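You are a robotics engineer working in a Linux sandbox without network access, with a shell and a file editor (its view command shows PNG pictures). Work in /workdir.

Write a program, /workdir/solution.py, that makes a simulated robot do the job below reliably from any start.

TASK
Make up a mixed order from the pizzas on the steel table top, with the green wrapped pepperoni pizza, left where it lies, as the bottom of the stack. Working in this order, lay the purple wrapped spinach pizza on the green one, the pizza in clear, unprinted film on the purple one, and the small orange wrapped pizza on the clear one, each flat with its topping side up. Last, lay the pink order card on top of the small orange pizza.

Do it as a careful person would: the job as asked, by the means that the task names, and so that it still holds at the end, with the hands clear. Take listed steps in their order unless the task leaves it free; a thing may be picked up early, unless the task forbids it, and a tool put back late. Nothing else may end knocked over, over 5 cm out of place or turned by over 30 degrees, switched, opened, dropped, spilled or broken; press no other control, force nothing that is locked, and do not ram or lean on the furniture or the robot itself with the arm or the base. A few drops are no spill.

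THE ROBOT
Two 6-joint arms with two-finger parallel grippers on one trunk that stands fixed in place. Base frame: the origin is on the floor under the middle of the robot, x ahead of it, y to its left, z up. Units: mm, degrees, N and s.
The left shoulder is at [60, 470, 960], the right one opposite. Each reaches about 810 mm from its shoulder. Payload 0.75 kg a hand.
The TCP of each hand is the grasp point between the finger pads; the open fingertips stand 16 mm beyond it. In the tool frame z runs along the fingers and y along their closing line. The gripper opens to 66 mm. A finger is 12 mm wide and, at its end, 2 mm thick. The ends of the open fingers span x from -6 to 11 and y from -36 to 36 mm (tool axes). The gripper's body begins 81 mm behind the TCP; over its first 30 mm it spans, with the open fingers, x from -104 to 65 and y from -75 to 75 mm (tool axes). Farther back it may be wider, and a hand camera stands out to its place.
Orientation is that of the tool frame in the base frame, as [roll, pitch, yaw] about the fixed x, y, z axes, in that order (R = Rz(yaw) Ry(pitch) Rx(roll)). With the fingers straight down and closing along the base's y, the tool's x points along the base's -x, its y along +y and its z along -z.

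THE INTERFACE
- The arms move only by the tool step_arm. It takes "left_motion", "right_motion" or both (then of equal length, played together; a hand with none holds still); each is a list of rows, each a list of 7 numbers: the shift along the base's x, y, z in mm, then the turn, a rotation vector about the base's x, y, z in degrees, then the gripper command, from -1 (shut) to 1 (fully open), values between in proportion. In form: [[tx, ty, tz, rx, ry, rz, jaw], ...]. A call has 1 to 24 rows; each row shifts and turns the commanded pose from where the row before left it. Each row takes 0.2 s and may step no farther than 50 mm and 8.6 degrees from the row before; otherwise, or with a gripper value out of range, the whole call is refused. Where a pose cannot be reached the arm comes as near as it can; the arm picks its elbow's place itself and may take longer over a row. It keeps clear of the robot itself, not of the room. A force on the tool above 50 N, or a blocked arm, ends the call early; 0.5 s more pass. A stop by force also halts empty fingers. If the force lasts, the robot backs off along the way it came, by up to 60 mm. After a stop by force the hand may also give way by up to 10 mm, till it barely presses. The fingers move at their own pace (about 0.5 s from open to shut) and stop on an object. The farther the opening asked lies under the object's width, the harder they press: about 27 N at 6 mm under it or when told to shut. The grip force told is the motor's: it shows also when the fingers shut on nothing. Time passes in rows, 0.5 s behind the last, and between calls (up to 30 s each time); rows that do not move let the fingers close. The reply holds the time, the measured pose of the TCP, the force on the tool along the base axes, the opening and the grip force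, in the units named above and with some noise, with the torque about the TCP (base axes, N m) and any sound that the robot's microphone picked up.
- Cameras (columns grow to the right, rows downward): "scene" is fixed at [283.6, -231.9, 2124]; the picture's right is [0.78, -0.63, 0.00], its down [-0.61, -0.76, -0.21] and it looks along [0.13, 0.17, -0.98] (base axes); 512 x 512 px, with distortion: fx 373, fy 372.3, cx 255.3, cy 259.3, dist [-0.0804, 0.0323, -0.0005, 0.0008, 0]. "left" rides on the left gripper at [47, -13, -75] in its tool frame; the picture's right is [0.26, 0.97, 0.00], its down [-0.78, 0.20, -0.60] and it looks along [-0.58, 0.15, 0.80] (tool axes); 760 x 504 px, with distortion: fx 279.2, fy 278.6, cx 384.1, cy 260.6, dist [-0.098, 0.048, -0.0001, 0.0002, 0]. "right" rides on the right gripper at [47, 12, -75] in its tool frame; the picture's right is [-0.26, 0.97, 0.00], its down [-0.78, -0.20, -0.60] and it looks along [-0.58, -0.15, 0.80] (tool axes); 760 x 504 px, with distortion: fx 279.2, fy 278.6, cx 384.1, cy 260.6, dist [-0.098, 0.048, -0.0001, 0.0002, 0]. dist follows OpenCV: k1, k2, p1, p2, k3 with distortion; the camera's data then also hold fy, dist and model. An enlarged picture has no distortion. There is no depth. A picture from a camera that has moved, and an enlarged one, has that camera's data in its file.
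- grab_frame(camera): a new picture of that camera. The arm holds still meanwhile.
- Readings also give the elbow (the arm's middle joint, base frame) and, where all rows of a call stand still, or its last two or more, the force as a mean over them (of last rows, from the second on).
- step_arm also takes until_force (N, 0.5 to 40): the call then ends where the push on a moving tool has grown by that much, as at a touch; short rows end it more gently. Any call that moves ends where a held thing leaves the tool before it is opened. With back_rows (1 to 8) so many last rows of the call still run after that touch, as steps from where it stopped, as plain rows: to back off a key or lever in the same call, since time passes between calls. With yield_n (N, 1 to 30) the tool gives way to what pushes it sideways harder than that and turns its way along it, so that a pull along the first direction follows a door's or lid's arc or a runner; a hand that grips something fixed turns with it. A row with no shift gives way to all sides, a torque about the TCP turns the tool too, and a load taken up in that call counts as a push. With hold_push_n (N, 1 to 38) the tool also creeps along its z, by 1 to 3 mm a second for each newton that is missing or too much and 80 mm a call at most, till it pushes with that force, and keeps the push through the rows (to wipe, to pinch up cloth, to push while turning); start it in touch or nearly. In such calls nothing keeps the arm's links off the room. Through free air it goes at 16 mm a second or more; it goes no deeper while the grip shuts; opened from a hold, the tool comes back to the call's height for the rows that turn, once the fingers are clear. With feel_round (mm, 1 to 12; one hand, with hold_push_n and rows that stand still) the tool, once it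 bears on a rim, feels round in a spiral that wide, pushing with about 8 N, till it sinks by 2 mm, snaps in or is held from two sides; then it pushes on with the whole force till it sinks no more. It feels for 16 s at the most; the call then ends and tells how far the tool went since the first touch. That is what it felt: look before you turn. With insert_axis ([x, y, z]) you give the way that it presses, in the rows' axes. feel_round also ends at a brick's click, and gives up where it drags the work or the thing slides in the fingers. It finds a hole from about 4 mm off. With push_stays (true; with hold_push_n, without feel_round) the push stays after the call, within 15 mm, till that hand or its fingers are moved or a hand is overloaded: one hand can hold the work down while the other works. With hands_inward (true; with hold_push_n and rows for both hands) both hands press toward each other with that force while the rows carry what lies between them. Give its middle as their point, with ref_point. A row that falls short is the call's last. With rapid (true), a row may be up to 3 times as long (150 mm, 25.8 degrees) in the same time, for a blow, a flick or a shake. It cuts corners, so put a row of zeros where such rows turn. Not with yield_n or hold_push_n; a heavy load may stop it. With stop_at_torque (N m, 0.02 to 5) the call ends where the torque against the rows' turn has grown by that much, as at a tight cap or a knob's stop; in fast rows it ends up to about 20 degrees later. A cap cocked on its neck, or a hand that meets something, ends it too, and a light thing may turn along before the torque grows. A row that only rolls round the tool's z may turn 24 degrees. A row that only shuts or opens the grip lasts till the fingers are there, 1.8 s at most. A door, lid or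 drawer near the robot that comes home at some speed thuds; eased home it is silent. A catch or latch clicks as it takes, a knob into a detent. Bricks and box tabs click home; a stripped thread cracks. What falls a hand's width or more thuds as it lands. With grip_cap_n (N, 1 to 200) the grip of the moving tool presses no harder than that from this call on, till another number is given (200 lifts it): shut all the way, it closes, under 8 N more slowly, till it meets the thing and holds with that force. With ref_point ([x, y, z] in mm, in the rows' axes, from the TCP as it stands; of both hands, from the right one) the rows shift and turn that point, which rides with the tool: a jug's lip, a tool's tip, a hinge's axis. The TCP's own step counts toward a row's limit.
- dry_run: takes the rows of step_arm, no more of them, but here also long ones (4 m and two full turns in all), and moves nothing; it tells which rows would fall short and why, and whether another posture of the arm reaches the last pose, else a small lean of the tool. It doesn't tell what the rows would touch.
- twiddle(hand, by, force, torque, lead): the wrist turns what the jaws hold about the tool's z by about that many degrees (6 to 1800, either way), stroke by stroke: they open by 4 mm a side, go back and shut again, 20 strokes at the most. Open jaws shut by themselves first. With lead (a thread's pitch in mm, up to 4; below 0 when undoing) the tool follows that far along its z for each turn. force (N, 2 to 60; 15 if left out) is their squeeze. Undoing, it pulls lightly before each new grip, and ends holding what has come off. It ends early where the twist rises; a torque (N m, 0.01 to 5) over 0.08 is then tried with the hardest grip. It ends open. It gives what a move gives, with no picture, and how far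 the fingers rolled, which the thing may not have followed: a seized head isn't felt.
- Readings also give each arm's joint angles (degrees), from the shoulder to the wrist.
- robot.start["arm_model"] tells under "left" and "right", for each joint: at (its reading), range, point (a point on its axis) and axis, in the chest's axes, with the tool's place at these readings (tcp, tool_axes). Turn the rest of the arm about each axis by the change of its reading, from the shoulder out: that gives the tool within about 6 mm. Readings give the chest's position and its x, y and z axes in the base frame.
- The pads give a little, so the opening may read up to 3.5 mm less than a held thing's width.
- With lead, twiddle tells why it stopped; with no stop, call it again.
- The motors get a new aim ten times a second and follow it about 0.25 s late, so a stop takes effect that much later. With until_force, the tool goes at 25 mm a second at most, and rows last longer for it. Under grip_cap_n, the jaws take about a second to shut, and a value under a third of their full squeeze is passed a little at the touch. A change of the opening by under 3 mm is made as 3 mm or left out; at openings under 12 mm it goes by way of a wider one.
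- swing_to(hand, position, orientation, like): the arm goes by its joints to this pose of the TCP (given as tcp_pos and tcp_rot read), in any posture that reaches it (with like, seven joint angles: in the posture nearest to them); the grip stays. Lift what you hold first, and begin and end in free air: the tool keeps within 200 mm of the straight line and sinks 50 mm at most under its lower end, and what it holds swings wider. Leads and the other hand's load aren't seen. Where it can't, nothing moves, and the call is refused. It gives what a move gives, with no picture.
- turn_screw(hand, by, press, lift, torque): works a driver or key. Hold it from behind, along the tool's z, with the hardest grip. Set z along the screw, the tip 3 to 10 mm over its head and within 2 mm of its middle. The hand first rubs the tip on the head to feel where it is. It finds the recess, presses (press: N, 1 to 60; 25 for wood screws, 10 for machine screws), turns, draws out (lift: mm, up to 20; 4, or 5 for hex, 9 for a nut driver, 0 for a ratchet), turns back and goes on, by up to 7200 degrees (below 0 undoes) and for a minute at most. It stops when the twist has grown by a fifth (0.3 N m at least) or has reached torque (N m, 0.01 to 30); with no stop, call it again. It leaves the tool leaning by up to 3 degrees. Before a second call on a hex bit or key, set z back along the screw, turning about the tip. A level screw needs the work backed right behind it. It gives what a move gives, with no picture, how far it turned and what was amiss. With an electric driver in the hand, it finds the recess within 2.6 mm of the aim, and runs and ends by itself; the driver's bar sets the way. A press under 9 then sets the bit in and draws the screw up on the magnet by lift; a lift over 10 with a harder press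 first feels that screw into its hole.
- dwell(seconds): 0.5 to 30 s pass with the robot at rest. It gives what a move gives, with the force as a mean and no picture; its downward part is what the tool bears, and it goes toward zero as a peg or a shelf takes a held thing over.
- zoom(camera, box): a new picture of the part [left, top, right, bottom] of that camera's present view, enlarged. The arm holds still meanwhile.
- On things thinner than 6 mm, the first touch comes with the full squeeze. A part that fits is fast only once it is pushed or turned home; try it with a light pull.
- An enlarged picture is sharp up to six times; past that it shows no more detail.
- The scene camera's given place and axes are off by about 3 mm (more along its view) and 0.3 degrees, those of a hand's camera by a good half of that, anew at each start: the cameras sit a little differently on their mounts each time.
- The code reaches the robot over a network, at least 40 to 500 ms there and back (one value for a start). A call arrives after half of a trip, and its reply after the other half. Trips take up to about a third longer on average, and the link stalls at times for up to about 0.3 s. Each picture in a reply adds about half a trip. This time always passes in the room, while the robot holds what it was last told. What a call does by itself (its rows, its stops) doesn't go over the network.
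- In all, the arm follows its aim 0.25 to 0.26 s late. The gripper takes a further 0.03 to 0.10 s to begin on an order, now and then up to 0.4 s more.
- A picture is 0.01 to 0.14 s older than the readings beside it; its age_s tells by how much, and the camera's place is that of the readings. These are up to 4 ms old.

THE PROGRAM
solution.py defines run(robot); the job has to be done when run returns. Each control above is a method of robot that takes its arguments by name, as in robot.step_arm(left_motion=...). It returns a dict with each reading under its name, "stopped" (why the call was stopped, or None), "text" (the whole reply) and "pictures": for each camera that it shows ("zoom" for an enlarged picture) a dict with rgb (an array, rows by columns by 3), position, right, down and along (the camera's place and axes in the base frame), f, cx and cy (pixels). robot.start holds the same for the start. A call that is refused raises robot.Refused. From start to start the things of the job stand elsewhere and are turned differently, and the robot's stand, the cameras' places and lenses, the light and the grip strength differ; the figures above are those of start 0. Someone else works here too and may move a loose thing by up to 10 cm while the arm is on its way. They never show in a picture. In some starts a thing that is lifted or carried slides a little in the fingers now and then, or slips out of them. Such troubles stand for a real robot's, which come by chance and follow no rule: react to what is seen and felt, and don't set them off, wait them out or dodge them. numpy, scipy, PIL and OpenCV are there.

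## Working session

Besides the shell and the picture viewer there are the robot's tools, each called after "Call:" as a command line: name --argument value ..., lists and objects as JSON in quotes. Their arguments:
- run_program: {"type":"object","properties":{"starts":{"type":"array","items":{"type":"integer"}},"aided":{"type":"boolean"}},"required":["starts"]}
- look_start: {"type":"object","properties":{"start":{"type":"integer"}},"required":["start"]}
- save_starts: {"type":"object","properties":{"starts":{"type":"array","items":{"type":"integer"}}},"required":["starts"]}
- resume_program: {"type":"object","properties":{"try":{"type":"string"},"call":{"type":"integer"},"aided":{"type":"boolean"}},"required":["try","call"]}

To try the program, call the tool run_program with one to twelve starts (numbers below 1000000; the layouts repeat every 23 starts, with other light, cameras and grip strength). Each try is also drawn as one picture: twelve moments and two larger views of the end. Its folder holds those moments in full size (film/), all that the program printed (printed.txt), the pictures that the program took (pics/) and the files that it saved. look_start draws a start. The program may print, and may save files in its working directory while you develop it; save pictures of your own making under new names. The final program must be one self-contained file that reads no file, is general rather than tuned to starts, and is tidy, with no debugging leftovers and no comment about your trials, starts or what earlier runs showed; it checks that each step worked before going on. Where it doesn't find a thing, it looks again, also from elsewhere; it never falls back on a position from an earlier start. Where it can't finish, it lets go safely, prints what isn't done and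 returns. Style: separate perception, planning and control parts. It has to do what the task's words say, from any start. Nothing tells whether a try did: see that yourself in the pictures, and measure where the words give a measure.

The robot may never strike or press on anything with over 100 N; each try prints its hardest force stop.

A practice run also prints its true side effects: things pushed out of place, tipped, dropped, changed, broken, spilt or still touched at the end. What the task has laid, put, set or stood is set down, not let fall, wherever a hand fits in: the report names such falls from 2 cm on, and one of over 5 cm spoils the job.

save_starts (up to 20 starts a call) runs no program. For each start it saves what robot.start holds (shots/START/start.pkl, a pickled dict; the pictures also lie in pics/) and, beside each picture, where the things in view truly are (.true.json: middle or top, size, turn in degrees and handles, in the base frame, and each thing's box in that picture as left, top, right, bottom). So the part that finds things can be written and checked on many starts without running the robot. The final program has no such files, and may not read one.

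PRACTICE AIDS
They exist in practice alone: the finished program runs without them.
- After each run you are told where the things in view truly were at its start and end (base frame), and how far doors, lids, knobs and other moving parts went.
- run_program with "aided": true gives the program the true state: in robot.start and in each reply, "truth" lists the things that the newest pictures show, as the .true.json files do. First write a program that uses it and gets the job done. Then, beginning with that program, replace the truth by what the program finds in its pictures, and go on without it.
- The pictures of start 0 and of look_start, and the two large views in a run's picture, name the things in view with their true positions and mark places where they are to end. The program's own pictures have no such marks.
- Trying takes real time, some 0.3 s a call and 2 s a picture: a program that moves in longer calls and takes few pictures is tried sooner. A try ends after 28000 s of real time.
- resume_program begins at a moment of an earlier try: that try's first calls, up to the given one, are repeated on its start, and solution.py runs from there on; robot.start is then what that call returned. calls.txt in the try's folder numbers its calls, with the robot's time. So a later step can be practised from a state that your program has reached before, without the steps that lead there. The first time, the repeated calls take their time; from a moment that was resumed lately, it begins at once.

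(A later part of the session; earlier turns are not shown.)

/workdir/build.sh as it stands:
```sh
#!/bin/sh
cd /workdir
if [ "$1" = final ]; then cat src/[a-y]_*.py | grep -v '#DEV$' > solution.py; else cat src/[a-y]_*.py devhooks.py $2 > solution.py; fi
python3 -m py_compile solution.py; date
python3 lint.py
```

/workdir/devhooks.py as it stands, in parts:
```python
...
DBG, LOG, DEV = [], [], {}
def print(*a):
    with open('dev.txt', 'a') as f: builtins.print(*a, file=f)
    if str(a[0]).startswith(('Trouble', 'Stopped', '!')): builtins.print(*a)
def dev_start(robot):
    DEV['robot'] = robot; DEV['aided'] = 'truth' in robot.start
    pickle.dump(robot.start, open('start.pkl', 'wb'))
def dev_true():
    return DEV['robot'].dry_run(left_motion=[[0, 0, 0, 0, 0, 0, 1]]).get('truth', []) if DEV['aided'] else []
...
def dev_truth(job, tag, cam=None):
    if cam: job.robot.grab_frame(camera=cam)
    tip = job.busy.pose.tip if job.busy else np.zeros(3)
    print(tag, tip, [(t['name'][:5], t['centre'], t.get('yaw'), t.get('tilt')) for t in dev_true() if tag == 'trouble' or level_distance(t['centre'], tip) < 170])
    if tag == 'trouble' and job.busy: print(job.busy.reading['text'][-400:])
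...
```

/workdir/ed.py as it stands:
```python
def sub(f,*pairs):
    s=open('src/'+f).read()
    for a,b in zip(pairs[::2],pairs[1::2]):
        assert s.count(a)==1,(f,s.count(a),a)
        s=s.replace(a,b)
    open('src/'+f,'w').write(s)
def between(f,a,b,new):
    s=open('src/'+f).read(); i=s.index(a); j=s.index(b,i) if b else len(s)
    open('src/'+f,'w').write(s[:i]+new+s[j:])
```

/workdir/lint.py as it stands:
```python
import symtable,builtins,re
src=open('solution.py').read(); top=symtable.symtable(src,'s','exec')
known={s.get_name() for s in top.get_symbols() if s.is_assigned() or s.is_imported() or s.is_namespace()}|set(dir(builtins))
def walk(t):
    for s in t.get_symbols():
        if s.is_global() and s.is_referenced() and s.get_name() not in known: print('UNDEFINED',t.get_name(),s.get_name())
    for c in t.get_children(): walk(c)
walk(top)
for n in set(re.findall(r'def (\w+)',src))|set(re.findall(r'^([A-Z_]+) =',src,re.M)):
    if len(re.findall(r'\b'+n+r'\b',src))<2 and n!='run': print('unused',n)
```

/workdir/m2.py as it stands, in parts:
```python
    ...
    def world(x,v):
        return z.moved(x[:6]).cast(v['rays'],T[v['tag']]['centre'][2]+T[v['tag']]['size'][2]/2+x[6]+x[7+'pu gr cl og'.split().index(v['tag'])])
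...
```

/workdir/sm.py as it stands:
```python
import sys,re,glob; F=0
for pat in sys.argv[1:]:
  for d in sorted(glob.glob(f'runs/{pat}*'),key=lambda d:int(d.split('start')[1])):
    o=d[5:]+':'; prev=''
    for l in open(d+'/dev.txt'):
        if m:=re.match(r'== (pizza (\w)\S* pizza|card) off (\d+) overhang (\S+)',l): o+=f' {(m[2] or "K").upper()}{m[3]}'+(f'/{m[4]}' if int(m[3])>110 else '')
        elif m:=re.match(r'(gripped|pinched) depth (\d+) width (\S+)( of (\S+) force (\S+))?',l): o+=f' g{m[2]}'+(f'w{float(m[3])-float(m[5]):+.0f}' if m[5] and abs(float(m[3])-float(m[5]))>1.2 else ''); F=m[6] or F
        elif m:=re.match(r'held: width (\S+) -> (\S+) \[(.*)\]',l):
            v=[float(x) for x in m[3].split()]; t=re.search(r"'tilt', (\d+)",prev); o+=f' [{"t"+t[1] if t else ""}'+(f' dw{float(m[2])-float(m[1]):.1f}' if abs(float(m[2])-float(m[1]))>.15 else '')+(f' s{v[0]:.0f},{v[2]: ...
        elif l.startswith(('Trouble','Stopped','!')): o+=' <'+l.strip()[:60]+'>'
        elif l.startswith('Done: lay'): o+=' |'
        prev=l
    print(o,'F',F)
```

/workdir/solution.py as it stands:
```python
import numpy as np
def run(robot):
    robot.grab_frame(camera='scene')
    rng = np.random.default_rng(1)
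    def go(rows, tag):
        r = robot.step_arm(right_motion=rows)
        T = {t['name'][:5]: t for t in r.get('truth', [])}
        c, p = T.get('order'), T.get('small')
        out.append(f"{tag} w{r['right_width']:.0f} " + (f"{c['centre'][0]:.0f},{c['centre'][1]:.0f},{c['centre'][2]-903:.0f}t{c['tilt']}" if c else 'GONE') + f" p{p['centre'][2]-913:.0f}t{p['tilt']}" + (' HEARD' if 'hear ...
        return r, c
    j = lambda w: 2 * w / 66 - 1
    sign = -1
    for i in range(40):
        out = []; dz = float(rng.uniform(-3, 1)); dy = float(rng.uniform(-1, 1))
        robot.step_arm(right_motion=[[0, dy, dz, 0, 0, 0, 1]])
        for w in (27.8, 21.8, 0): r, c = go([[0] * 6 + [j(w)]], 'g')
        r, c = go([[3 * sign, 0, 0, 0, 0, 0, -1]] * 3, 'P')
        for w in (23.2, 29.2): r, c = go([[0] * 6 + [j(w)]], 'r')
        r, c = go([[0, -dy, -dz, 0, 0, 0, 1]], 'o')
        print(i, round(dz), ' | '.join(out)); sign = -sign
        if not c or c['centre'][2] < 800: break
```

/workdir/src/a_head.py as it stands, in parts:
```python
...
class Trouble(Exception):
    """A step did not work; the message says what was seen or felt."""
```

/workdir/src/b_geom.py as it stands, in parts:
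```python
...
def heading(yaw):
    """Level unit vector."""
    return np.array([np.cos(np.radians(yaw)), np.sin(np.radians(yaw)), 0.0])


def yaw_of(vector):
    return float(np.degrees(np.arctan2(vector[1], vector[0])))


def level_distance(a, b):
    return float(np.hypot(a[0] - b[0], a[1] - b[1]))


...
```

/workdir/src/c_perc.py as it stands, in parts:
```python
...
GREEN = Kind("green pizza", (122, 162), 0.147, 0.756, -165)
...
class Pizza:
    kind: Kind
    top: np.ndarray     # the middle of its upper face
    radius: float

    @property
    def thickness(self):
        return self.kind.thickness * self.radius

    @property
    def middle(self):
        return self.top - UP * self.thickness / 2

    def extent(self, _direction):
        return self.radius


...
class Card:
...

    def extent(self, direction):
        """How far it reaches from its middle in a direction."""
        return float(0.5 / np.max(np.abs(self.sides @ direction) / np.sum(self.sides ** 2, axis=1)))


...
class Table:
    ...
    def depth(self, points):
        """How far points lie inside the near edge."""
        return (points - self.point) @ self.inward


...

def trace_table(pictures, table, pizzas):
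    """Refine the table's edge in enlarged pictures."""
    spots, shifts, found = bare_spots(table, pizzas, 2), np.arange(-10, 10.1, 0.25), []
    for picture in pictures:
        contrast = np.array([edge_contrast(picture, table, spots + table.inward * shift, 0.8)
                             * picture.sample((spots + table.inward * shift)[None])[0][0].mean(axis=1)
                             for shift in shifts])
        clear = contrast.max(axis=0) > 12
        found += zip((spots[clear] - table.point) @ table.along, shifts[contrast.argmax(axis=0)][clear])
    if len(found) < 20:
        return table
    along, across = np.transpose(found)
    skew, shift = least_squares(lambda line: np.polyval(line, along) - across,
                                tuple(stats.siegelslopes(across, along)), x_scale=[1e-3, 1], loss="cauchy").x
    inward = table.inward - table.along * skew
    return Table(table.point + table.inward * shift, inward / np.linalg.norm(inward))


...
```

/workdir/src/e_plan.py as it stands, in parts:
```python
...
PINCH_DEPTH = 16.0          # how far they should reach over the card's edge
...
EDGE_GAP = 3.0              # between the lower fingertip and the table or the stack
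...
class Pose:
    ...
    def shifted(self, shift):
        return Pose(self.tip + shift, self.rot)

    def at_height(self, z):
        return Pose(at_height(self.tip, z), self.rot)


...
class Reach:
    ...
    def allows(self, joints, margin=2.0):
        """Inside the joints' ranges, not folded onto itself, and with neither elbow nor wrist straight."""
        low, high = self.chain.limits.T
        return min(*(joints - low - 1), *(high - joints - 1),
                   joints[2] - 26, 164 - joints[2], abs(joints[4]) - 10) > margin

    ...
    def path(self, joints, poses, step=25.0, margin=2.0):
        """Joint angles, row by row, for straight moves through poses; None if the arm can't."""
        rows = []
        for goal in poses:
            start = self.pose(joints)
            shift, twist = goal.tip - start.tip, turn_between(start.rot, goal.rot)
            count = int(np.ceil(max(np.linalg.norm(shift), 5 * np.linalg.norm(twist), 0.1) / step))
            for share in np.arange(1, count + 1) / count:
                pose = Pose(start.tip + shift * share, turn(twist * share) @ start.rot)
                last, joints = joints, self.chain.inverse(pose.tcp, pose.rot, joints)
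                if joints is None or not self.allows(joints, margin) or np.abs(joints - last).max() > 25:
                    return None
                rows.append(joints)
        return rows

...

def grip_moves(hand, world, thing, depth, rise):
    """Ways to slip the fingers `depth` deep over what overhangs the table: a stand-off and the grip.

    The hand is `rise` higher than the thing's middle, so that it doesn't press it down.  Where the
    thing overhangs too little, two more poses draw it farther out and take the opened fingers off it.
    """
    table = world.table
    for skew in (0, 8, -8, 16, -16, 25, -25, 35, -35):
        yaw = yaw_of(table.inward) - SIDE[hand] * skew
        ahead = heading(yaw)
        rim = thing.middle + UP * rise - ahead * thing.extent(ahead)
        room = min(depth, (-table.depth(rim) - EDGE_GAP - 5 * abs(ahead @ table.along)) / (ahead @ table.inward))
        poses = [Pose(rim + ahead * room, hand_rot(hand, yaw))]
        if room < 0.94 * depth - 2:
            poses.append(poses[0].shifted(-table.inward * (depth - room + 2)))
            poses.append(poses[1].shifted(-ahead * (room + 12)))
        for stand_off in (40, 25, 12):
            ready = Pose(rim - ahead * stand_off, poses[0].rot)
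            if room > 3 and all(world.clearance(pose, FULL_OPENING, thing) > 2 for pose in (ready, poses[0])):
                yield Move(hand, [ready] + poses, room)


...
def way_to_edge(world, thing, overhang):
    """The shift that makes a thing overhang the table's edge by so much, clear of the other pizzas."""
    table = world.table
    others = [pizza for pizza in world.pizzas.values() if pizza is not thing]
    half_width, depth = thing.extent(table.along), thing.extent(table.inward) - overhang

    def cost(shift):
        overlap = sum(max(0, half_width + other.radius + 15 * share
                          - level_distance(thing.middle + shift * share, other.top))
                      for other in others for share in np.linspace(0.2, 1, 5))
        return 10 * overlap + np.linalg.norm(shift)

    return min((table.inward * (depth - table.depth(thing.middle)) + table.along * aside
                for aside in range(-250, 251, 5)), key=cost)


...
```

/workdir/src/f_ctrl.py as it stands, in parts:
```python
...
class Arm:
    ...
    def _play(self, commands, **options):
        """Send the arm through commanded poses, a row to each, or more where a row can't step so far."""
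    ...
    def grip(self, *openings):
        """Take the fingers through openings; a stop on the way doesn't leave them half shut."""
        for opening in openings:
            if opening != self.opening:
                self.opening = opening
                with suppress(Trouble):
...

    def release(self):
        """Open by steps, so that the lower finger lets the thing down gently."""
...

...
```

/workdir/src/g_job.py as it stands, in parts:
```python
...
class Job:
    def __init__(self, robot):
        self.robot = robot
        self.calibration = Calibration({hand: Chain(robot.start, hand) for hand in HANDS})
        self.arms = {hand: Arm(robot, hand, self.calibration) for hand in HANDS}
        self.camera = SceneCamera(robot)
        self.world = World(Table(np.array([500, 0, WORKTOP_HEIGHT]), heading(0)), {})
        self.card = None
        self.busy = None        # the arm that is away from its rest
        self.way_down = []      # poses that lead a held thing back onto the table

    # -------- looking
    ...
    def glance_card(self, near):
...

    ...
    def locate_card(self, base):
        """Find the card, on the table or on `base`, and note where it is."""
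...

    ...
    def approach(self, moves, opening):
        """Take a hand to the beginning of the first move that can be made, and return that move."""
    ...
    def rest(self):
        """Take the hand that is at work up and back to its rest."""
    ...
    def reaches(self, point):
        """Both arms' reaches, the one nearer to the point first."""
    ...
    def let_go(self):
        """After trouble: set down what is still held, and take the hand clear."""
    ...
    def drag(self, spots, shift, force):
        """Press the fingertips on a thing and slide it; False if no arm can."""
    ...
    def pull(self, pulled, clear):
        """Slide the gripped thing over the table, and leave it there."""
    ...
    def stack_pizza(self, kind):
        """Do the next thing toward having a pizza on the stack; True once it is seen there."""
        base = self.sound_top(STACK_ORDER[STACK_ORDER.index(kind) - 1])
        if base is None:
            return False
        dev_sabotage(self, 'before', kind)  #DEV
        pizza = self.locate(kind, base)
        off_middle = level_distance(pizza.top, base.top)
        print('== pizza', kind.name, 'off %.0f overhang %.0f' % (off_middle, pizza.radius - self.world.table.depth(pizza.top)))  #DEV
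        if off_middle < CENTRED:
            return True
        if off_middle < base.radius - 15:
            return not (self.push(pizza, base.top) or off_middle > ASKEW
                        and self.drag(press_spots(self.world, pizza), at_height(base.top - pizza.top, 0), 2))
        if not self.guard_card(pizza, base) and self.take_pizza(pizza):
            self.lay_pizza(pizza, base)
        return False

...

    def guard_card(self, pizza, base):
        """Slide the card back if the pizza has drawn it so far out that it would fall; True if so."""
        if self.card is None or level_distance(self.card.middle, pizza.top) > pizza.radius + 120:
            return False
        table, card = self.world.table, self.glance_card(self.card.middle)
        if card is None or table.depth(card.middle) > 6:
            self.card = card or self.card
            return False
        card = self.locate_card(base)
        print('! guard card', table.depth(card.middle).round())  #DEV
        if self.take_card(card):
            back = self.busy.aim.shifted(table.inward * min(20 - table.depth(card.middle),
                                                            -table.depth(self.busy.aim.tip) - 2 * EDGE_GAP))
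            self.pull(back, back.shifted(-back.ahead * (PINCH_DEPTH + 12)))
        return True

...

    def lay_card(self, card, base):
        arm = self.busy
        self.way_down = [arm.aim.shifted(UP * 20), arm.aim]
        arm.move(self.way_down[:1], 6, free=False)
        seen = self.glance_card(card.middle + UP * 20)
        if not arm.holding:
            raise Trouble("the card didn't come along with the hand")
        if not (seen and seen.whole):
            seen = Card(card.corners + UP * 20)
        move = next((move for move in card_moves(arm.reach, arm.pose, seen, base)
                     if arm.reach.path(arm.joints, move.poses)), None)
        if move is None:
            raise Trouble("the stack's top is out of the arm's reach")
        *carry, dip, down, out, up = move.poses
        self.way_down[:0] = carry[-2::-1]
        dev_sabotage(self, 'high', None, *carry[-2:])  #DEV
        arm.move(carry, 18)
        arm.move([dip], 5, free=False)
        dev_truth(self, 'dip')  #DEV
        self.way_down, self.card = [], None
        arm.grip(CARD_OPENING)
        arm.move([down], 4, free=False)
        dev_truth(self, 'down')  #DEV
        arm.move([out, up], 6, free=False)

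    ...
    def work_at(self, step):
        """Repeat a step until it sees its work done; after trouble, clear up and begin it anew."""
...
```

```bash
cd /workdir && python3 - <<'E'
from ed import *
sub('c_perc.py','''    def extent(self, direction):
        """How far it reaches from its middle in a direction."""''','''    @property
    def radius(self):
        return level_distance(self.corners[0], self.middle)

    def touches(self, pizza):
        """Whether it lies under a pizza's rim, or all but against it."""
        inside = cv2.pointPolygonTest(self.corners[:, :2].astype(np.float32), pizza.top[:2].tolist(), True)
        return -inside < pizza.radius + 5

    def extent(self, direction):
        """How far it reaches from its middle in a direction."""''')
sub('e_plan.py','''                if joints is None or not self.allows(joints, margin) or np.abs(joints - last).max() > 25:
''','''                if joints is None or not self.allows(joints, margin) or max(abs(joints - last)) > 30 - 2.5 * margin:
''',
'''def grip_moves(hand, world, thing, depth, rise):''','''def grip_moves(hand, world, thing, depth, rise, shift=None):''',
'''    The hand is `rise` higher than the thing's middle, so that it doesn't press it down.  Where the
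    thing overhangs too little, two more poses draw it farther out and take the opened fingers off it.
''','''    The hand is `rise` higher than the thing's middle, so that it doesn't press it down.  Where the
    thing overhangs too little, or a `shift` is given, two more poses slide it over the table and
    take the opened fingers off it.
''',
'''        if room < 0.94 * depth - 2:
            poses.append(poses[0].shifted(-table.inward * (depth - room + 2)))
''','''        if room < 0.94 * depth - 2 or shift is not None:
            poses.append(poses[0].shifted(-table.inward * (depth - room + 2) if shift is None else shift))
''',
'''    half_width, depth = thing.extent(table.along), thing.extent(table.inward) - overhang

    def cost(shift):
        overlap = sum(max(0, half_width + other.radius + 15 * share
                          - level_distance(thing.middle + shift * share, other.top))
                      for other in others for share in np.linspace(0.2, 1, 5))
        return 10 * overlap + np.linalg.norm(shift)
''','''    depth = thing.extent(table.inward) - overhang

    def gap(other, shift):
        return level_distance(thing.middle + shift, other.top) - thing.radius - other.radius

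    def cost(shift):
        overlap = sum(max(0, min(gap(other, 0), 0) * (1 - share) + 15 * share - gap(other, shift * share))
                      for other in others for share in np.linspace(0.2, 1, 5))
        return 10 * overlap + np.linalg.norm(shift)
''')
between('g_job.py','    def guard_card(','    def lay_card(','''    def free_card(self, pizza, base):
        """Draw the card clear of a pizza that would flick it away when clamped; True if that was needed."""
        near = self.card and level_distance(self.card.middle, pizza.top) < pizza.radius + 120
        card = near and self.freeings < 3 and self.glance_card(self.card.middle)
        if not (card and card.touches(pizza)):
            self.card = card or self.card
            return False
        self.freeings += 1
        print('== free card overhang %.1f' % -self.world.table.depth(card.corners).min())  #DEV
        self.take_card(self.locate_card(base))
        return True

    def take_card(self, card):
        """Pinch the card's edge; False if it had moved, or first had to be slid to a better place."""
        shift = way_to_edge(self.world, card, PINCH_DEPTH + 2 * EDGE_GAP)
        crowded = any(map(card.touches, self.world.pizzas.values()))
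        move = self.approach(
            (move for reach in self.reaches(card.middle)
             for move in grip_moves(reach.hand, self.world, card, PINCH_DEPTH, 2, shift if crowded else None)
             if move.depth > self.least_pinch and card.whole), FULL_OPENING)
        if move is None:
            away = heading(yaw_of(card.middle - self.world.pizzas[GREEN].top))
            if not self.drag([card.middle + away * card.extent(away) * share for share in (0, 0.35, 0.7)], shift, 4):
                raise Trouble("no arm reaches the card")
            return False
        arm, (_, pinch, *pull) = self.busy, move.poses
        seen = self.glance_card(card.middle)
        if seen is None or level_distance(seen.middle, card.middle) > 4:
            return False
        arm.move([pinch], 6, free=False)
        arm.grip(0)
        dev_truth(self, 'pinched depth %.0f width %.1f' % (move.depth, arm.width))  #DEV
        if not arm.holding:
            self.least_pinch = min(move.depth + 3, 0.75 * PINCH_DEPTH)
            arm.release()
            raise Trouble("the fingers shut beside the card")
        if pull:
            self.pull(*pull)
            dev_truth(self, 'card pulled')  #DEV
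        return not pull

''')
sub('g_job.py','self.guard_card(pizza, base)','self.free_card(pizza, base)',
'''        self.card = None
        self.busy''','''        self.card = None
        self.least_pinch = 4.0  # the least depth of a pinch that is worth trying
        self.freeings = 0       # how often the card has been drawn clear of a pizza
        self.busy''')
E
./build.sh; grep -h -A0 'seen card' runs/019*/dev.txt | head -0; for d in runs/019*; do grep -m1 'seen card' $d/dev.txt; done
```

```text
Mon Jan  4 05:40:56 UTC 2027
seen card [ 616.3 -543.3  888.4]  (array([0.9, 1. ]), 0.82) None
seen card [ 557.5 -514.8  899.6]  (array([1., 1.]), 0.88) None
seen card [ 553.2 -583.8  899.4]  (array([1., 1.]), 0.94) None
seen card [ 604.7 -623.7  891.8]  (array([1., 1.]), 0.89) None
seen card [ 549.  -637.5  906.9]  (array([0.9, 1. ]), 0.82) None
seen card [ 512.  -567.2  894.3]  (array([1., 1.]), 0.91) None
seen card [ 506.  -571.9  892.3]  (array([1., 1.]), 0.83) None
seen card [ 518.2 -594.9  904.1]  (array([1., 1.]), 0.92) None
seen card [ 578.4 -510.6  908. ]  (array([0.9, 1. ]), 0.82) None
seen card [ 577.4 -626.3  892.2]  (array([1., 1.]), 0.86) None
seen card [ 571.  -611.   892.1]  (array([0.9, 1. ]), 0.83) None
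seen card [ 593.  -497.4  908.1]  (array([1., 1.]), 0.93) None
```

Call:
run_program --starts '[32,77,85,48,23,54,13,19,15,28,52,76]' --aided true

```text
start 32: the program ran to its end; ended at 329 s after 292 calls; force stops 0; side effects: none; picture: runs/026_start32/film.png
truly, at the start (base frame, mm): wrapped pizza middle [685.0, 213.0, 912.0], turned 174.0 degrees; wrapped pizza middle [659.0, -69.0, 912.0], turned 174.0 degrees; clear-wrapped pizza middle [724.0, 520.0, 909.0], turned 170.0 degrees; small wrapped pizza middle [615.0, -355.0, 913.0], turned 174.0 degrees; order card middle [559.0, -513.0, 903.0], turned -96.0 degrees
truly, at the end (base frame, mm): wrapped pizza middle [661.0, -70.0, 931.0], turned 154.0 degrees; wrapped pizza middle [660.0, -70.0, 912.0], turned 174.0 degrees; clear-wrapped pizza middle [659.0, -69.0, 949.0], turned 148.0 degrees; small wrapped pizza middle [660.0, -70.0, 966.0], turned -166.0 degrees; order card middle [664.0, -70.0, 977.0], turned -81.0 degrees; piece of crust middle [646.0, -647.0, 912.0]; scrap tub middle [649.0, -682.0, 942.0], turned -94.0 degrees; piece of crust middle [645.0, -714.0, 911.0]

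start 77: the program ran to its end; ended at 381 s after 323 calls; force stops 2, the hardest at 50 N; side effects: none; picture: runs/026_start77/film.png
truly, at the start (base frame, mm): wrapped pizza middle [621.0, 159.0, 905.0], turned -179.0 degrees; wrapped pizza middle [625.0, -146.0, 905.0], turned -179.0 degrees; clear-wrapped pizza middle [566.0, 458.0, 903.0], turned -179.0 degrees; small wrapped pizza middle [624.0, -446.0, 907.0], turned -179.0 degrees; order card middle [573.0, -602.0, 896.0], turned -89.0 degrees
truly, at the end (base frame, mm): wrapped pizza middle [623.0, -147.0, 927.0], turned 162.0 degrees; wrapped pizza middle [625.0, -146.0, 905.0], turned -179.0 degrees; clear-wrapped pizza middle [621.0, -148.0, 946.0], turned 160.0 degrees; small wrapped pizza middle [619.0, -149.0, 964.0], turned -168.0 degrees; order card middle [621.0, -143.0, 976.0], turned -77.0 degrees; piece of crust middle [651.0, -738.0, 905.0]; scrap tub middle [660.0, -769.0, 935.0], turned -73.0 degrees; piece of crust middle [666.0, -807.0, 904.0]
Trouble: the right arm stopped: stopped in row 9 (right hand): the force on the tool passed its limit at 50 N (the readings are from after the stop); the commanded pose is now the measured one
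Trouble: the right arm stopped: stopped in row 9 (right hand): the force on the tool passed its limit at 50 N (the readings are from after the stop); the commanded pose is now the measured one

start 85: the program ran to its end; ended at 406 s after 339 calls; force stops 0; side effects: none; picture: runs/026_start85/film.png
truly, at the start (base frame, mm): wrapped pizza middle [657.0, 239.0, 919.0], turned 179.0 degrees; wrapped pizza middle [649.0, -36.0, 919.0], turned 179.0 degrees; clear-wrapped pizza middle [665.0, 575.0, 916.0], turned 93.0 degrees; small wrapped pizza middle [633.0, -333.0, 920.0], turned 179.0 degrees; order card middle [590.0, -495.0, 911.0], turned -91.0 degrees
truly, at the end (base frame, mm): wrapped pizza middle [650.0, -34.0, 938.0], turned 161.0 degrees; wrapped pizza middle [650.0, -37.0, 919.0], turned 179.0 degrees; clear-wrapped pizza middle [652.0, -32.0, 955.0], turned 75.0 degrees; small wrapped pizza middle [652.0, -32.0, 972.0], turned -163.0 degrees; order card middle [634.0, -34.0, 983.0], turned -79.0 degrees; piece of crust middle [688.0, -621.0, 919.0]; scrap tub middle [692.0, -657.0, 949.0], turned -91.0 degrees; piece of crust middle [689.0, -688.0, 918.0]

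start 48: the program ran to its end; ended at 351 s after 339 calls; force stops 0; side effects: none; picture: runs/026_start48/film.png
truly, at the start (base frame, mm): wrapped pizza middle [625.0, 167.0, 905.0], turned 176.0 degrees; wrapped pizza middle [600.0, -107.0, 905.0], turned 176.0 degrees; clear-wrapped pizza middle [657.0, 479.0, 903.0], turned 78.0 degrees; small wrapped pizza middle [568.0, -403.0, 906.0], turned 176.0 degrees; order card middle [515.0, -561.0, 897.0], turned -94.0 degrees
truly, at the end (base frame, mm): wrapped pizza middle [601.0, -107.0, 925.0], turned 155.0 degrees; wrapped pizza middle [600.0, -107.0, 905.0], turned 176.0 degrees; clear-wrapped pizza middle [598.0, -107.0, 942.0], turned 58.0 degrees; small wrapped pizza middle [598.0, -109.0, 959.0], turned -172.0 degrees; order card middle [604.0, -106.0, 970.0], turned -79.0 degrees; piece of crust middle [602.0, -690.0, 905.0]; scrap tub middle [603.0, -726.0, 936.0], turned -92.0 degrees; piece of crust middle [600.0, -760.0, 905.0]

start 23: the program ran to its end; ended at 321 s after 299 calls; force stops 0; side effects: none; picture: runs/026_start23/film.png
truly, at the start (base frame, mm): wrapped pizza middle [595.0, 200.0, 907.0], turned 177.0 degrees; wrapped pizza middle [580.0, -104.0, 907.0], turned 177.0 degrees; clear-wrapped pizza middle [559.0, 502.0, 905.0], turned 177.0 degrees; small wrapped pizza middle [560.0, -404.0, 909.0], turned 177.0 degrees; order card middle [500.0, -556.0, 898.0], turned -93.0 degrees
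truly, at the end (base frame, mm): wrapped pizza middle [583.0, -104.0, 929.0], turned 159.0 degrees; wrapped pizza middle [580.0, -104.0, 907.0], turned 177.0 degrees; clear-wrapped pizza middle [580.0, -101.0, 948.0], turned 166.0 degrees; small wrapped pizza middle [581.0, -101.0, 967.0], turned -161.0 degrees; order card middle [587.0, -98.0, 979.0], turned -79.0 degrees; piece of crust middle [590.0, -685.0, 907.0]; scrap tub middle [594.0, -720.0, 937.0], turned -88.0 degrees; piece of crust middle [592.0, -754.0, 906.0]

start 54: the program ran to its end; ended at 389 s after 322 calls; force stops 1, the hardest at 50 N; side effects: none; picture: runs/026_start54/film.png
truly, at the start (base frame, mm): wrapped pizza middle [621.0, 159.0, 905.0], turned -179.0 degrees; wrapped pizza middle [625.0, -146.0, 905.0], turned -179.0 degrees; clear-wrapped pizza middle [566.0, 458.0, 903.0], turned -179.0 degrees; small wrapped pizza middle [624.0, -446.0, 907.0], turned -179.0 degrees; order card middle [573.0, -602.0, 896.0], turned -89.0 degrees
truly, at the end (base frame, mm): wrapped pizza middle [622.0, -145.0, 927.0], turned 160.0 degrees; wrapped pizza middle [625.0, -146.0, 905.0], turned -179.0 degrees; clear-wrapped pizza middle [619.0, -143.0, 946.0], turned 159.0 degrees; small wrapped pizza middle [620.0, -144.0, 964.0], turned -161.0 degrees; order card middle [629.0, -143.0, 976.0], turned -80.0 degrees; piece of crust middle [678.0, -740.0, 905.0]; scrap tub middle [687.0, -773.0, 935.0], turned -78.0 degrees
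Trouble: the right arm stopped: stopped in row 10 (right hand): the force on the tool passed its limit at 50 N (the readings are from after the stop); the commanded pose is now the measured one

start 13: the program ran to its end; ended at 360 s after 292 calls; force stops 0; side effects: none; picture: runs/026_start13/film.png
truly, at the start (base frame, mm): wrapped pizza middle [632.0, 116.0, 903.0], turned -178.0 degrees; wrapped pizza middle [646.0, -167.0, 903.0], turned -178.0 degrees; clear-wrapped pizza middle [575.0, 439.0, 901.0], turned -178.0 degrees; small wrapped pizza middle [643.0, -456.0, 904.0], turned -178.0 degrees; order card middle [610.0, -620.0, 895.0], turned -88.0 degrees
truly, at the end (base frame, mm): wrapped pizza middle [644.0, -165.0, 923.0], turned 157.0 degrees; wrapped pizza middle [646.0, -167.0, 903.0], turned -178.0 degrees; clear-wrapped pizza middle [642.0, -164.0, 940.0], turned 162.0 degrees; small wrapped pizza middle [639.0, -164.0, 958.0], turned -158.0 degrees; order card middle [617.0, -162.0, 969.0], turned -83.0 degrees

start 19: the program ran to its end; ended at 335 s after 299 calls; force stops 0; side effects: none; picture: runs/026_start19/film.png
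truly, at the start (base frame, mm): wrapped pizza middle [622.0, 141.0, 920.0], turned -89.0 degrees; wrapped pizza middle [620.0, -161.0, 920.0], turned 90.0 degrees; clear-wrapped pizza middle [532.0, 486.0, 917.0], turned -16.0 degrees; small wrapped pizza middle [594.0, -475.0, 921.0], turned -180.0 degrees; order card middle [542.0, -630.0, 911.0], turned -90.0 degrees
truly, at the end (base frame, mm): wrapped pizza middle [622.0, -160.0, 942.0], turned -107.0 degrees; wrapped pizza middle [620.0, -161.0, 920.0], turned 90.0 degrees; clear-wrapped pizza middle [623.0, -159.0, 961.0], turned -19.0 degrees; small wrapped pizza middle [623.0, -162.0, 981.0], turned -159.0 degrees; order card middle [623.0, -161.0, 993.0], turned -97.0 degrees; piece of crust middle [652.0, -756.0, 919.0]; scrap tub middle [653.0, -789.0, 949.0], turned -89.0 degrees

start 15: the program ran to its end; ended at 387 s after 340 calls; force stops 0; side effects: none; picture: runs/026_start15/film.png
truly, at the start (base frame, mm): wrapped pizza middle [597.0, 253.0, 911.0], turned -177.0 degrees; wrapped pizza middle [614.0, -40.0, 911.0], turned -86.0 degrees; clear-wrapped pizza middle [604.0, 587.0, 909.0], turned 113.0 degrees; small wrapped pizza middle [613.0, -319.0, 912.0], turned -177.0 degrees; order card middle [581.0, -484.0, 903.0], turned -87.0 degrees
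truly, at the end (base frame, mm): wrapped pizza middle [614.0, -40.0, 931.0], turned 163.0 degrees; wrapped pizza middle [614.0, -40.0, 911.0], turned -86.0 degrees; clear-wrapped pizza middle [617.0, -38.0, 948.0], turned 91.0 degrees; small wrapped pizza middle [617.0, -42.0, 966.0], turned -154.0 degrees; order card middle [624.0, -41.0, 977.0], turned -78.0 degrees; piece of crust middle [700.0, -622.0, 911.0]; scrap tub middle [710.0, -655.0, 941.0], turned -77.0 degrees; piece of crust middle [716.0, -687.0, 911.0]

start 28: the program ran to its end; ended at 348 s after 313 calls; force stops 0; side effects: none; picture: runs/026_start28/film.png
truly, at the start (base frame, mm): wrapped pizza middle [617.0, 259.0, 919.0], turned -176.0 degrees; wrapped pizza middle [638.0, -40.0, 919.0], turned -176.0 degrees; clear-wrapped pizza middle [596.0, 582.0, 917.0], turned 2.0 degrees; small wrapped pizza middle [653.0, -345.0, 920.0], turned -176.0 degrees; order card middle [610.0, -503.0, 910.0], turned -86.0 degrees
truly, at the end (base frame, mm): wrapped pizza middle [636.0, -40.0, 941.0], turned 163.0 degrees; wrapped pizza middle [638.0, -40.0, 919.0], turned -176.0 degrees; clear-wrapped pizza middle [637.0, -38.0, 960.0], turned -16.0 degrees; small wrapped pizza middle [636.0, -40.0, 979.0], turned -156.0 degrees; order card middle [620.0, -44.0, 992.0], turned -79.0 degrees; piece of crust middle [731.0, -621.0, 918.0]; scrap tub middle [734.0, -655.0, 948.0], turned -86.0 degrees; piece of crust middle [735.0, -688.0, 918.0]

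start 52: the program ran to its end; ended at 386 s after 319 calls; force stops 0; side effects: none; picture: runs/026_start52/film.png
truly, at the start (base frame, mm): wrapped pizza middle [615.0, 185.0, 904.0], turned 176.0 degrees; wrapped pizza middle [592.0, -119.0, 904.0], turned 176.0 degrees; clear-wrapped pizza middle [585.0, 488.0, 902.0], turned 176.0 degrees; small wrapped pizza middle [566.0, -418.0, 905.0], turned 176.0 degrees; order card middle [503.0, -569.0, 895.0], turned -94.0 degrees
truly, at the end (base frame, mm): wrapped pizza middle [593.0, -118.0, 925.0], turned 155.0 degrees; wrapped pizza middle [592.0, -119.0, 904.0], turned 176.0 degrees; clear-wrapped pizza middle [591.0, -117.0, 944.0], turned 157.0 degrees; small wrapped pizza middle [593.0, -117.0, 963.0], turned -166.0 degrees; order card middle [601.0, -114.0, 975.0], turned -83.0 degrees; piece of crust middle [603.0, -704.0, 904.0]; scrap tub middle [602.0, -737.0, 934.0], turned -93.0 degrees; piece of crust middle [600.0, -771.0, 903.0]

start 76: the program ran to its end; ended at 469 s after 324 calls; force stops 0; side effects: none; picture: runs/026_start76/film.png
truly, at the start (base frame, mm): wrapped pizza middle [716.0, 224.0, 902.0], turned 179.0 degrees; wrapped pizza middle [697.0, -86.0, 902.0], turned 179.0 degrees; clear-wrapped pizza middle [652.0, 526.0, 899.0], turned 179.0 degrees; small wrapped pizza middle [677.0, -380.0, 903.0], turned 179.0 degrees; order card middle [620.0, -534.0, 893.0], turned -91.0 degrees
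truly, at the end (base frame, mm): wrapped pizza middle [701.0, -86.0, 924.0], turned 162.0 degrees; wrapped pizza middle [701.0, -87.0, 902.0], turned 179.0 degrees; clear-wrapped pizza middle [699.0, -83.0, 944.0], turned 159.0 degrees; small wrapped pizza middle [695.0, -85.0, 963.0], turned -155.0 degrees; order card middle [655.0, -86.0, 975.0], turned -81.0 degrees; piece of crust middle [717.0, -657.0, 901.0]; scrap tub middle [722.0, -692.0, 931.0], turned -86.0 degrees; piece of crust middle [721.0, -726.0, 901.0]
```

```bash
cd /workdir && python3 sm.py 026 | sed 's/:.*| C[0-9]*\//: /' | sed 's/: [^|]*|/: /'; for d in runs/026*; do echo $d; grep 'free card\|pinched\|card pulled\|dragged' $d/dev.txt | cut -c1-260; done; grep -B12 -m1 'Trouble' runs/026_start54/dev.txt | cut -c1-200;  grep -A6 -m1 'Trouble' runs/026_start54/dev.txt | cut -c1-600
```

```text
026_start13:  O292/48 g7 O293/50 g47 O293/58 g52 [t3] [t3] O74 O1 | K498/21.4 g16 K22 | F 33.4
026_start15:  O280/48 g7 O317/59 g16 O350/60 g16 O383/63 g52 [t1] [t2 dw0.5] [t3 dw0.9 s1,7] O72 O4 | K553/21.0 g16 K7 | F 32.0
026_start19:  O318/48 g6 O321/51 g48 O321/64 g58 [t3] [t4] O88 O4 | K531/22.1 g16 K1 | F 33.5
026_start23:  O303/46 g7 O302/47 g44 O304/64 g57 [t4 s-3,1] [t3] O85 O1 | K511/21.2 g16 K7 | F 33.1
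026_start28:  O307/47 g7 O307/48 g45w+4 O307/62 g58 [t3] [t2 s-1,-3] O89 O2 | K514/20.4 g16 K16 | F 29.4
026_start32:  O290/48 g7 O290/51 g48 [t4] [t4] O72 O1 | K496/21.4 g16 K4 | F 33.1
026_start48:  O298/46 g7 O332/55 g16 O359/59 g16 O384/62 g51 [t1] [t2] [t2] O74 O2 | K561/24.4 g16 K7 | F 25.5
026_start52:  O301/44 g7 O314/46 g16 O314/46 g43 O314/63 g56 [t2 dw0.5] [t5 dw1.6 s1,27] O59 O3 | K527/21.9 g16 K8 | F 29.0
026_start54:  O303/44 g7 O338/53 g16 <Trouble: the right arm stopped: stopped in row 10 (right han> O336/56 g16 O371/59 g56 [t4] [t4] [t4] O78 O3 | K547/26.7 g16 K9 | F 33.0
026_start76:  O296/48 g7 O340/58 g16 O386/65 g16 O408/69 g58 [t2] [t2 s0,-6] [t2] O90 O0 | K596/22.3 g16 K41 | F 27.6
026_start77:  O300/44 g7 O330/52 g16 <Trouble: the right arm stopped: stopped in row 9 (right hand> O327/55 g16 <Trouble: the right arm stopped: stopped in row 9 (right hand> O324/58 g55w+2 [t3 dw-1.9 s-4,0] [t2 dw-1.9] O79 O1 | K499/28.8 g16 K6 | F 29.7
026_start85:  O302/46 g7 O338/53 g16 O372/55 g16 O409/56 g51 [t3] [t3] [t2 s-0,-4] O82 O1 | K577/21.9 g16 K18 | F 30.9
runs/026_start13
== free card overhang 10.2
pinched depth 7 width 1.2 [ 574.2 -624.6  895.1] [('order', [610.0, -620.0, 894.0], -88.0, 0)]
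card pulled [ 543.9 -664.6  899.3] [('order', [600.0, -659.0, 894.0], -87.0, 0)]
pinched depth 16 width 1.2 [ 573.  -663.5  895.6] [('order', [601.0, -659.0, 895.0], -87.0, 0)]
runs/026_start15
== free card overhang 10.4
pinched depth 7 width 1.3 [ 550.  -481.6  903.6] [('order', [581.0, -484.0, 902.0], -87.0, 0)]
card pulled [ 521.5 -524.9  909.2] [('order', [570.0, -522.0, 903.0], -87.0, 1)]
== free card overhang 23.3
pinched depth 16 width 1.3 [ 549.4 -521.3  904. ] [('order', [571.0, -522.0, 902.0], -87.0, 0), ('piece', [697.0, -604.0, 911.0], None, None)]
card pulled [ 523.7 -559.5  905.7] [('order', [575.0, -556.0, 903.0], -86.0, 1)]
== free card overhang 21.6
pinched depth 16 width 1.3 [ 553.5 -552.1  904.2] [('order', [576.0, -556.0, 902.0], -86.0, 0), ('piece', [697.0, -604.0, 911.0], None, None), ('scrap', [699.0, -638.0, 941.0], -87.0, 0)]
card pulled [ 523.9 -593.9  905.1] [('order', [575.0, -590.0, 903.0], -85.0, 1)]
pinched depth 16 width 1.3 [ 556.6 -591.   903.4] [('order', [577.0, -595.0, 903.0], -88.0, 0), ('piece', [697.0, -604.0, 911.0], None, None), ('scrap', [699.0, -638.0, 941.0], -87.0, 0), ('piece', [701.0, -671.0, 911.0], None, None)]
runs/026_start19
== free card overhang 9.5
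pinched depth 6 width 3.2 [ 518.6 -634.2  908. ] [('order', [542.0, -631.0, 910.0], -90.0, 1)]
card pulled [ 488.5 -687.4  912.4] [('order', [531.0, -683.0, 910.0], -89.0, 0)]
pinched depth 16 width 1.3 [ 517.9 -684.6  911.2] [('order', [531.0, -683.0, 910.0], -89.0, 0), ('piece', [653.0, -756.0, 919.0], None, None)]
runs/026_start23
== free card overhang 10.5
pinched depth 7 width 1.2 [ 465.7 -556.1  895.5] [('order', [500.0, -556.0, 900.0], -93.0, 1)]
card pulled [ 432.2 -603.4  898.7] [('order', [487.0, -604.0, 898.0], -93.0, 0)]
pinched depth 16 width 1.2 [ 461.4 -600.5  896.3] [('order', [487.0, -604.0, 901.0], -93.0, 0), ('piece', [604.0, -687.0, 907.0], None, None)]
runs/026_start28
== free card overhang 9.8
pinched depth 7 width 3.8 [ 579.8 -509.3  909.9] [('order', [610.0, -503.0, 909.0], -86.0, 0)]
card pulled [ 552.3 -558.1  913.1] [('order', [603.0, -552.0, 910.0], -86.0, 0)]
pinched depth 16 width 1.3 [ 582.8 -553.4  911.2] [('order', [603.0, -552.0, 909.0], -86.0, 0), ('piece', [729.0, -621.0, 918.0], None, None)]
runs/026_start32
== free card overhang 9.9
pinched depth 7 width 6.6 [ 525.3 -514.   902.7] [('order', [558.0, -513.0, 903.0], -96.0, 2)]
card pulled [ 491.  -549.8  904.3] [('order', [544.0, -551.0, 903.0], -96.0, 0)]
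pinched depth 16 width 1.2 [ 520.5 -550.   905.9] [('order', [544.0, -551.0, 903.0], -96.0, 1), ('piece', [655.0, -649.0, 912.0], None, None)]
runs/026_start48
== free card overhang 10.3
pinched depth 7 width 1.3 [ 481.6 -561.5  895.5] [('order', [515.0, -561.0, 897.0], -94.0, 0)]
card pulled [ 447.9 -597.2  900.4] [('order', [500.0, -597.0, 904.0], -94.0, 8)]
== free card overhang 24.5
pinched depth 16 width 1.3 [ 475.1 -606.4  897.2] [('order', [500.0, -598.0, 898.0], -94.0, 1), ('piece', [614.0, -696.0, 905.0], None, None)]
card pulled [ 445.1 -637.6  900.4] [('order', [500.0, -629.0, 904.0], -93.0, 8)]
== free card overhang 21.6
pinched depth 16 width 1.3 [ 474.5 -637.6  895.3] [('order', [500.0, -630.0, 897.0], -92.0, 0), ('piece', [614.0, -696.0, 905.0], None, None), ('scrap', [612.0, -730.0, 935.0], -94.0, 0)]
card pulled [ 442.  -667.9  900. ] [('order', [497.0, -659.0, 904.0], -91.0, 8)]
pinched depth 16 width 1.3 [ 473.1 -662.   894.5] [('order', [497.0, -660.0, 897.0], -91.0, 0), ('piece', [614.0, -696.0, 905.0], None, None), ('scrap', [612.0, -730.0, 935.0], -94.0, 0)]
runs/026_start52
== free card overhang 10.5
pinched depth 7 width 1.3 [ 474.8 -569.7  892.1] [('order', [503.0, -569.0, 895.0], -94.0, 0)]
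card pulled [ 440.3 -609.6  894.8] [('order', [488.0, -615.0, 895.0], -94.0, 0)]
== free card overhang 22.3
pinched depth 16 width 1.3 [ 469.4 -610.2  895.6] [('order', [488.0, -615.0, 899.0], -94.0, 0), ('piece', [603.0, -703.0, 904.0], None, None)]
card pulled [ 439.3 -627.6  898.2] [('order', [486.0, -634.0, 895.0], -94.0, 0)]
pinched depth 16 width 1.3 [ 469.8 -629.8  896.2] [('order', [487.0, -634.0, 900.0], -94.0, 1), ('piece', [603.0, -703.0, 904.0], None, None), ('scrap', [601.0, -736.0, 934.0], -94.0, 0)]
runs/026_start54
== free card overhang 10.0
pinched depth 7 width 1.1 [ 543.2 -605.8  897.7] [('order', [573.0, -602.0, 897.0], -89.0, 1)]
card pulled [ 512.7 -652.9  896. ] [('order', [564.0, -646.0, 896.0], -88.0, 1)]
== free card overhang 21.0
pinched depth 16 width 1.4 [ 543.6 -647.5  898.2] [('order', [564.0, -645.0, 896.0], -88.0, 0), ('piece', [685.0, -727.0, 905.0], None, None)]
== free card overhang 26.5
pinched depth 16 width 1.1 [ 542.6 -647.   898.3] [('order', [564.0, -645.0, 896.0], -83.0, 0), ('piece', [685.0, -727.0, 905.0], None, None)]
card pulled [ 512.6 -691.3  898.3] [('order', [565.0, -686.0, 896.0], -83.0, 1)]
pinched depth 16 width 1.1 [ 544.4 -687.6  898.3] [('order', [565.0, -687.0, 896.0], -83.0, 1), ('piece', [685.0, -727.0, 905.0], None, None), ('scrap', [685.0, -760.0, 935.0], -89.0, 0)]
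runs/026_start76
== free card overhang 10.2
pinched depth 7 width 1.4 [ 584.4 -539.4  892.3] [('order', [621.0, -534.0, 892.0], -91.0, 0)]
card pulled [ 552.2 -587.7  892.8] [('order', [609.0, -578.0, 893.0], -90.0, 1)]
== free card overhang 22.3
pinched depth 16 width 1.4 [ 582.6 -581.7  892.1] [('order', [609.0, -578.0, 892.0], -90.0, 0), ('piece', [728.0, -663.0, 901.0], None, None)]
card pulled [ 551.3 -632.2  892.6] [('order', [607.0, -629.0, 893.0], -90.0, 1)]
== free card overhang 22.2
pinched depth 16 width 1.4 [ 581.5 -632.2  892.2] [('order', [607.0, -629.0, 892.0], -90.0, 0), ('piece', [728.0, -663.0, 901.0], None, None), ('scrap', [727.0, -696.0, 931.0], -91.0, 0)]
card pulled [ 550.4 -679.4  894.9] [('order', [606.0, -674.0, 900.0], -89.0, 8)]
pinched depth 16 width 1.4 [ 579.8 -675.2  892.1] [('order', [608.0, -673.0, 893.0], -89.0, 1), ('piece', [728.0, -663.0, 901.0], None, None), ('scrap', [727.0, -697.0, 931.0], -91.0, 0), ('piece', [727.0, -730.0, 901.0], None, None)]
runs/026_start77
== free card overhang 10.3
pinched depth 7 width 14.2 [ 539.5 -615.   889.4] [('order', [573.0, -602.0, 896.0], -89.0, 0)]
card pulled [ 509.5 -661.1  899.3] [('order', [564.0, -644.0, 896.0], -89.0, 1)]
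== free card overhang 19.7
pinched depth 16 width 3.1 [ 539.7 -653.9  895. ] [('order', [564.0, -644.0, 896.0], -89.0, 1), ('piece', [685.0, -727.0, 905.0], None, None)]
== free card overhang 25.6
pinched depth 16 width 1.3 [ 539.6 -652.5  895.7] [('order', [563.0, -643.0, 896.0], -84.0, 0), ('piece', [685.0, -727.0, 905.0], None, None)]
pinched depth 16 width 4.0 [ 539.7 -651.3  894.4] [('order', [565.0, -642.0, 897.0], -79.0, 5), ('piece', [685.0, -727.0, 905.0], None, None)]
runs/026_start85
== free card overhang 10.0
pinched depth 7 width 1.3 [ 562.4 -494.5  910.8] [('order', [590.0, -495.0, 910.0], -91.0, 0)]
card pulled [ 531.  -530.4  914.9] [('order', [577.0, -531.0, 913.0], -91.0, 3)]
== free card overhang 22.4
pinched depth 16 width 1.3 [ 557.6 -532.2  911.7] [('order', [577.0, -531.0, 910.0], -91.0, 0), ('piece', [697.0, -624.0, 919.0], None, None)]
card pulled [ 529.5 -567.6  912.9] [('order', [576.0, -566.0, 911.0], -91.0, 1)]
== free card overhang 23.6
pinched depth 16 width 1.3 [ 557.2 -566.2  911. ] [('order', [577.0, -566.0, 910.0], -91.0, 0), ('piece', [697.0, -624.0, 919.0], None, None), ('scrap', [697.0, -657.0, 949.0], -91.0, 0)]
card pulled [ 528.1 -606.   915. ] [('order', [576.0, -603.0, 918.0], -91.0, 8), ('piece', [697.0, -624.0, 919.0], None, None)]
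pinched depth 16 width 1.3 [ 556.2 -603.   911.3] [('order', [576.0, -604.0, 910.0], -91.0, 0), ('piece', [697.0, -624.0, 919.0], None, None), ('scrap', [697.0, -657.0, 949.0], -91.0, 0), ('piece', [697.0, -690.0, 918.0], None, None)]
  250 r T [ 512. -655.  897.] err [ 0.3  1.7 -1.4] q [-37  33 130 -44 -76 104] w 65.8 
card pulled [ 512.7 -652.9  896. ] [('order', [564.0, -646.0, 896.0], -88.0, 1)]
seen clear-wrapped pizza [ 619.3 -143.1  944.4] R 142.1 (0.79,) ('err', [1.3, 0.9, -1.6], 142.0, 'tilt', 0)
seen orange pizza [ 616.8 -481.4  904.1] R 125.8 (0.99,) ('err', [0.8, -0.4, -2.9], 125.5, 'tilt', 1)
== pizza orange pizza off 338 overhang 53
seen card [ 564.8 -646.6  895.4]  (array([1., 1.]), 0.88) ('err', [0.8, -0.6, -0.6], 63.5, 'tilt', 1)
== free card overhang 21.0
seen card [ 564.8 -646.6  895.4]  (array([1., 1.]), 0.88) ('err', [0.8, -0.6, -0.6], 63.5, 'tilt', 1)
  254 r T [ 487. -648.  897.] err [ 1.1  1.6 -0. ] q [-39  31 135 -46 -78 102] w 65.8 
seen card [ 564.7 -646.7  895.4]  (array([1., 1.]), 0.88) ('err', [0.7, -0.7, -0.6], 63.5, 'tilt', 1)
  257 r F [ 543. -647.  897.] err [ 0.3  0.2 -1. ] q [-33  34 125 -40 -72 105] w 65.8 
pinched depth 16 width 1.4 [ 543.6 -647.5  898.2] [('order', [564.0, -645.0, 896.0], -88.0, 0), ('piece', [685.0, -727.0, 905.0], None, None)]
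Trouble: the right arm stopped: stopped in row 10 (right hand): the force on the tool passed its limit at 50 N (the readings are from after the stop); the commanded pose is now the measured one
Trouble: the right arm stopped: stopped in row 10 (right hand): the force on the tool passed its limit at 50 N (the readings are from after the stop); the commanded pose is now the measured one
trouble [ 543.4 -648.9  897.3] [('wrapp', [622.0, -145.0, 927.0], 160.0, 0), ('wrapp', [625.0, -146.0, 905.0], -179.0, 0), ('clear', [618.0, -144.0, 946.0], 159.0, 0), ('small', [613.0, -479.0, 907.0], 178.0, 1), ('order', [563.0, -645.0, 896.0], -84.0, 0), ('piece', [685.0, -727.0, 905.0], None, None), ('scrap', [685.0, -760.0, 935.0], -89.0, 0), ('piece', [686.0, -794.0, 904.0], None, None)]
 [239.1, -598.1, 1172.0]
right joints allow a turn about the tool's z of: [60.0, -280.0]
chest position: [-0.3, 0.1, 959.9]
chest axes: [[1.0, 0.0, 0.0004], [0.0, 1.0, -0.0001], [-0.0004, 0.0001, 1.0]]
stops so far: 1, the hardest at 50 N
```

```bash
cd /workdir && cat > exp1.py <<'E'

def run(robot):
    dev_start(robot)
    job = Job(robot); job.work_at(job.survey); job.rest()
    robot.grab_frame(camera='scene')
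    def truth(r=None):
        T = {t['name'][:5]: t for t in (r.get('truth', []) if r else dev_true())}
        return T.get('order'), T.get('small')
    table = job.world.table; c0, p0 = truth(); P = job.world.pizzas[ORANGE]; off = P.top - p0['centre']
    rel0 = (np.array(c0['centre']) - p0['centre']) @ table.along
    rng = np.random.default_rng(int(robot.start['pictures']['scene']['rgb'].sum()))
    modes = ['low', 'high', 'light'] * 9; rng.shuffle(modes)
    for i, mode in enumerate(modes):
      try:
        c, p = truth()
        if not c or c['centre'][2] < 800: print('X gone'); break
        P = replace(P, top=at_height(off + p['centre'], P.top[2])); job.world.pizzas[ORANGE] = P
        rel = (np.array(c['centre']) - p['centre']) @ table.along - rel0
        if (np.array(c['centre']) - c0['centre']) @ table.along < -75 or abs((np.array(c['centre']) - c0['centre']) @ table.inward) > 22: print('X far'); break
        if abs(rel) > 5: mode = 'reset'
        rise = dict(low=5, high=12, light=5, reset=12)[mode]
        move = job.approach((replace(m, poses=[m.poses[1].shifted(-m.poses[1].ahead * 30), m.poses[1]]) for m in grip_moves('right', job.world, P, min(44, P.radius - table.depth(P.top) - 5), rise)), FULL_OPENING)
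        arm = job.busy; grip = move.poses[1]; arm.move([grip], 8, free=False)
        out = []; last = [np.array(c['centre'])]
        def log(tag):
            c, p = truth(arm.reading)
            d = np.array(c['centre']) - last[0] if c else np.array([999, 0, 0]); last[0] = last[0] + d
            out.append(f"{tag}:w{arm.width - P.thickness:.0f},d{np.hypot(*d[:2]):.0f},t{c and c['tilt']},p{p['centre'][2] - p0['centre'][2]:.0f}" + (',STOP' if arm.reading['stopped'] else ''))
        for w in (P.thickness + 8, P.thickness + 2): arm.grip(w); log('g')
        arm.opening = 0
        with suppress(Trouble): arm._play([arm.command], grip_cap_n=7 if mode == 'light' else 200)
        log('G')
        shift = table.inward * (-12 if (np.array(p['centre']) - p0['centre']) @ table.inward > -6 else 4)
        if mode == 'reset': shift = table.along * rel
        arm.move([grip.shifted(shift)], 4, free=False); log('P')
        for w in np.minimum(arm.width + np.array([4, 10, 16, 66]), 66): arm.grip(w); log('r')
        arm._play([arm.command], grip_cap_n=200)
        print('X', mode, ' '.join(out))
      except Trouble as t:
        print('X trouble', t); job.let_go()
E
./build.sh dev exp1.py
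```

```text
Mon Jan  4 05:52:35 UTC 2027
```

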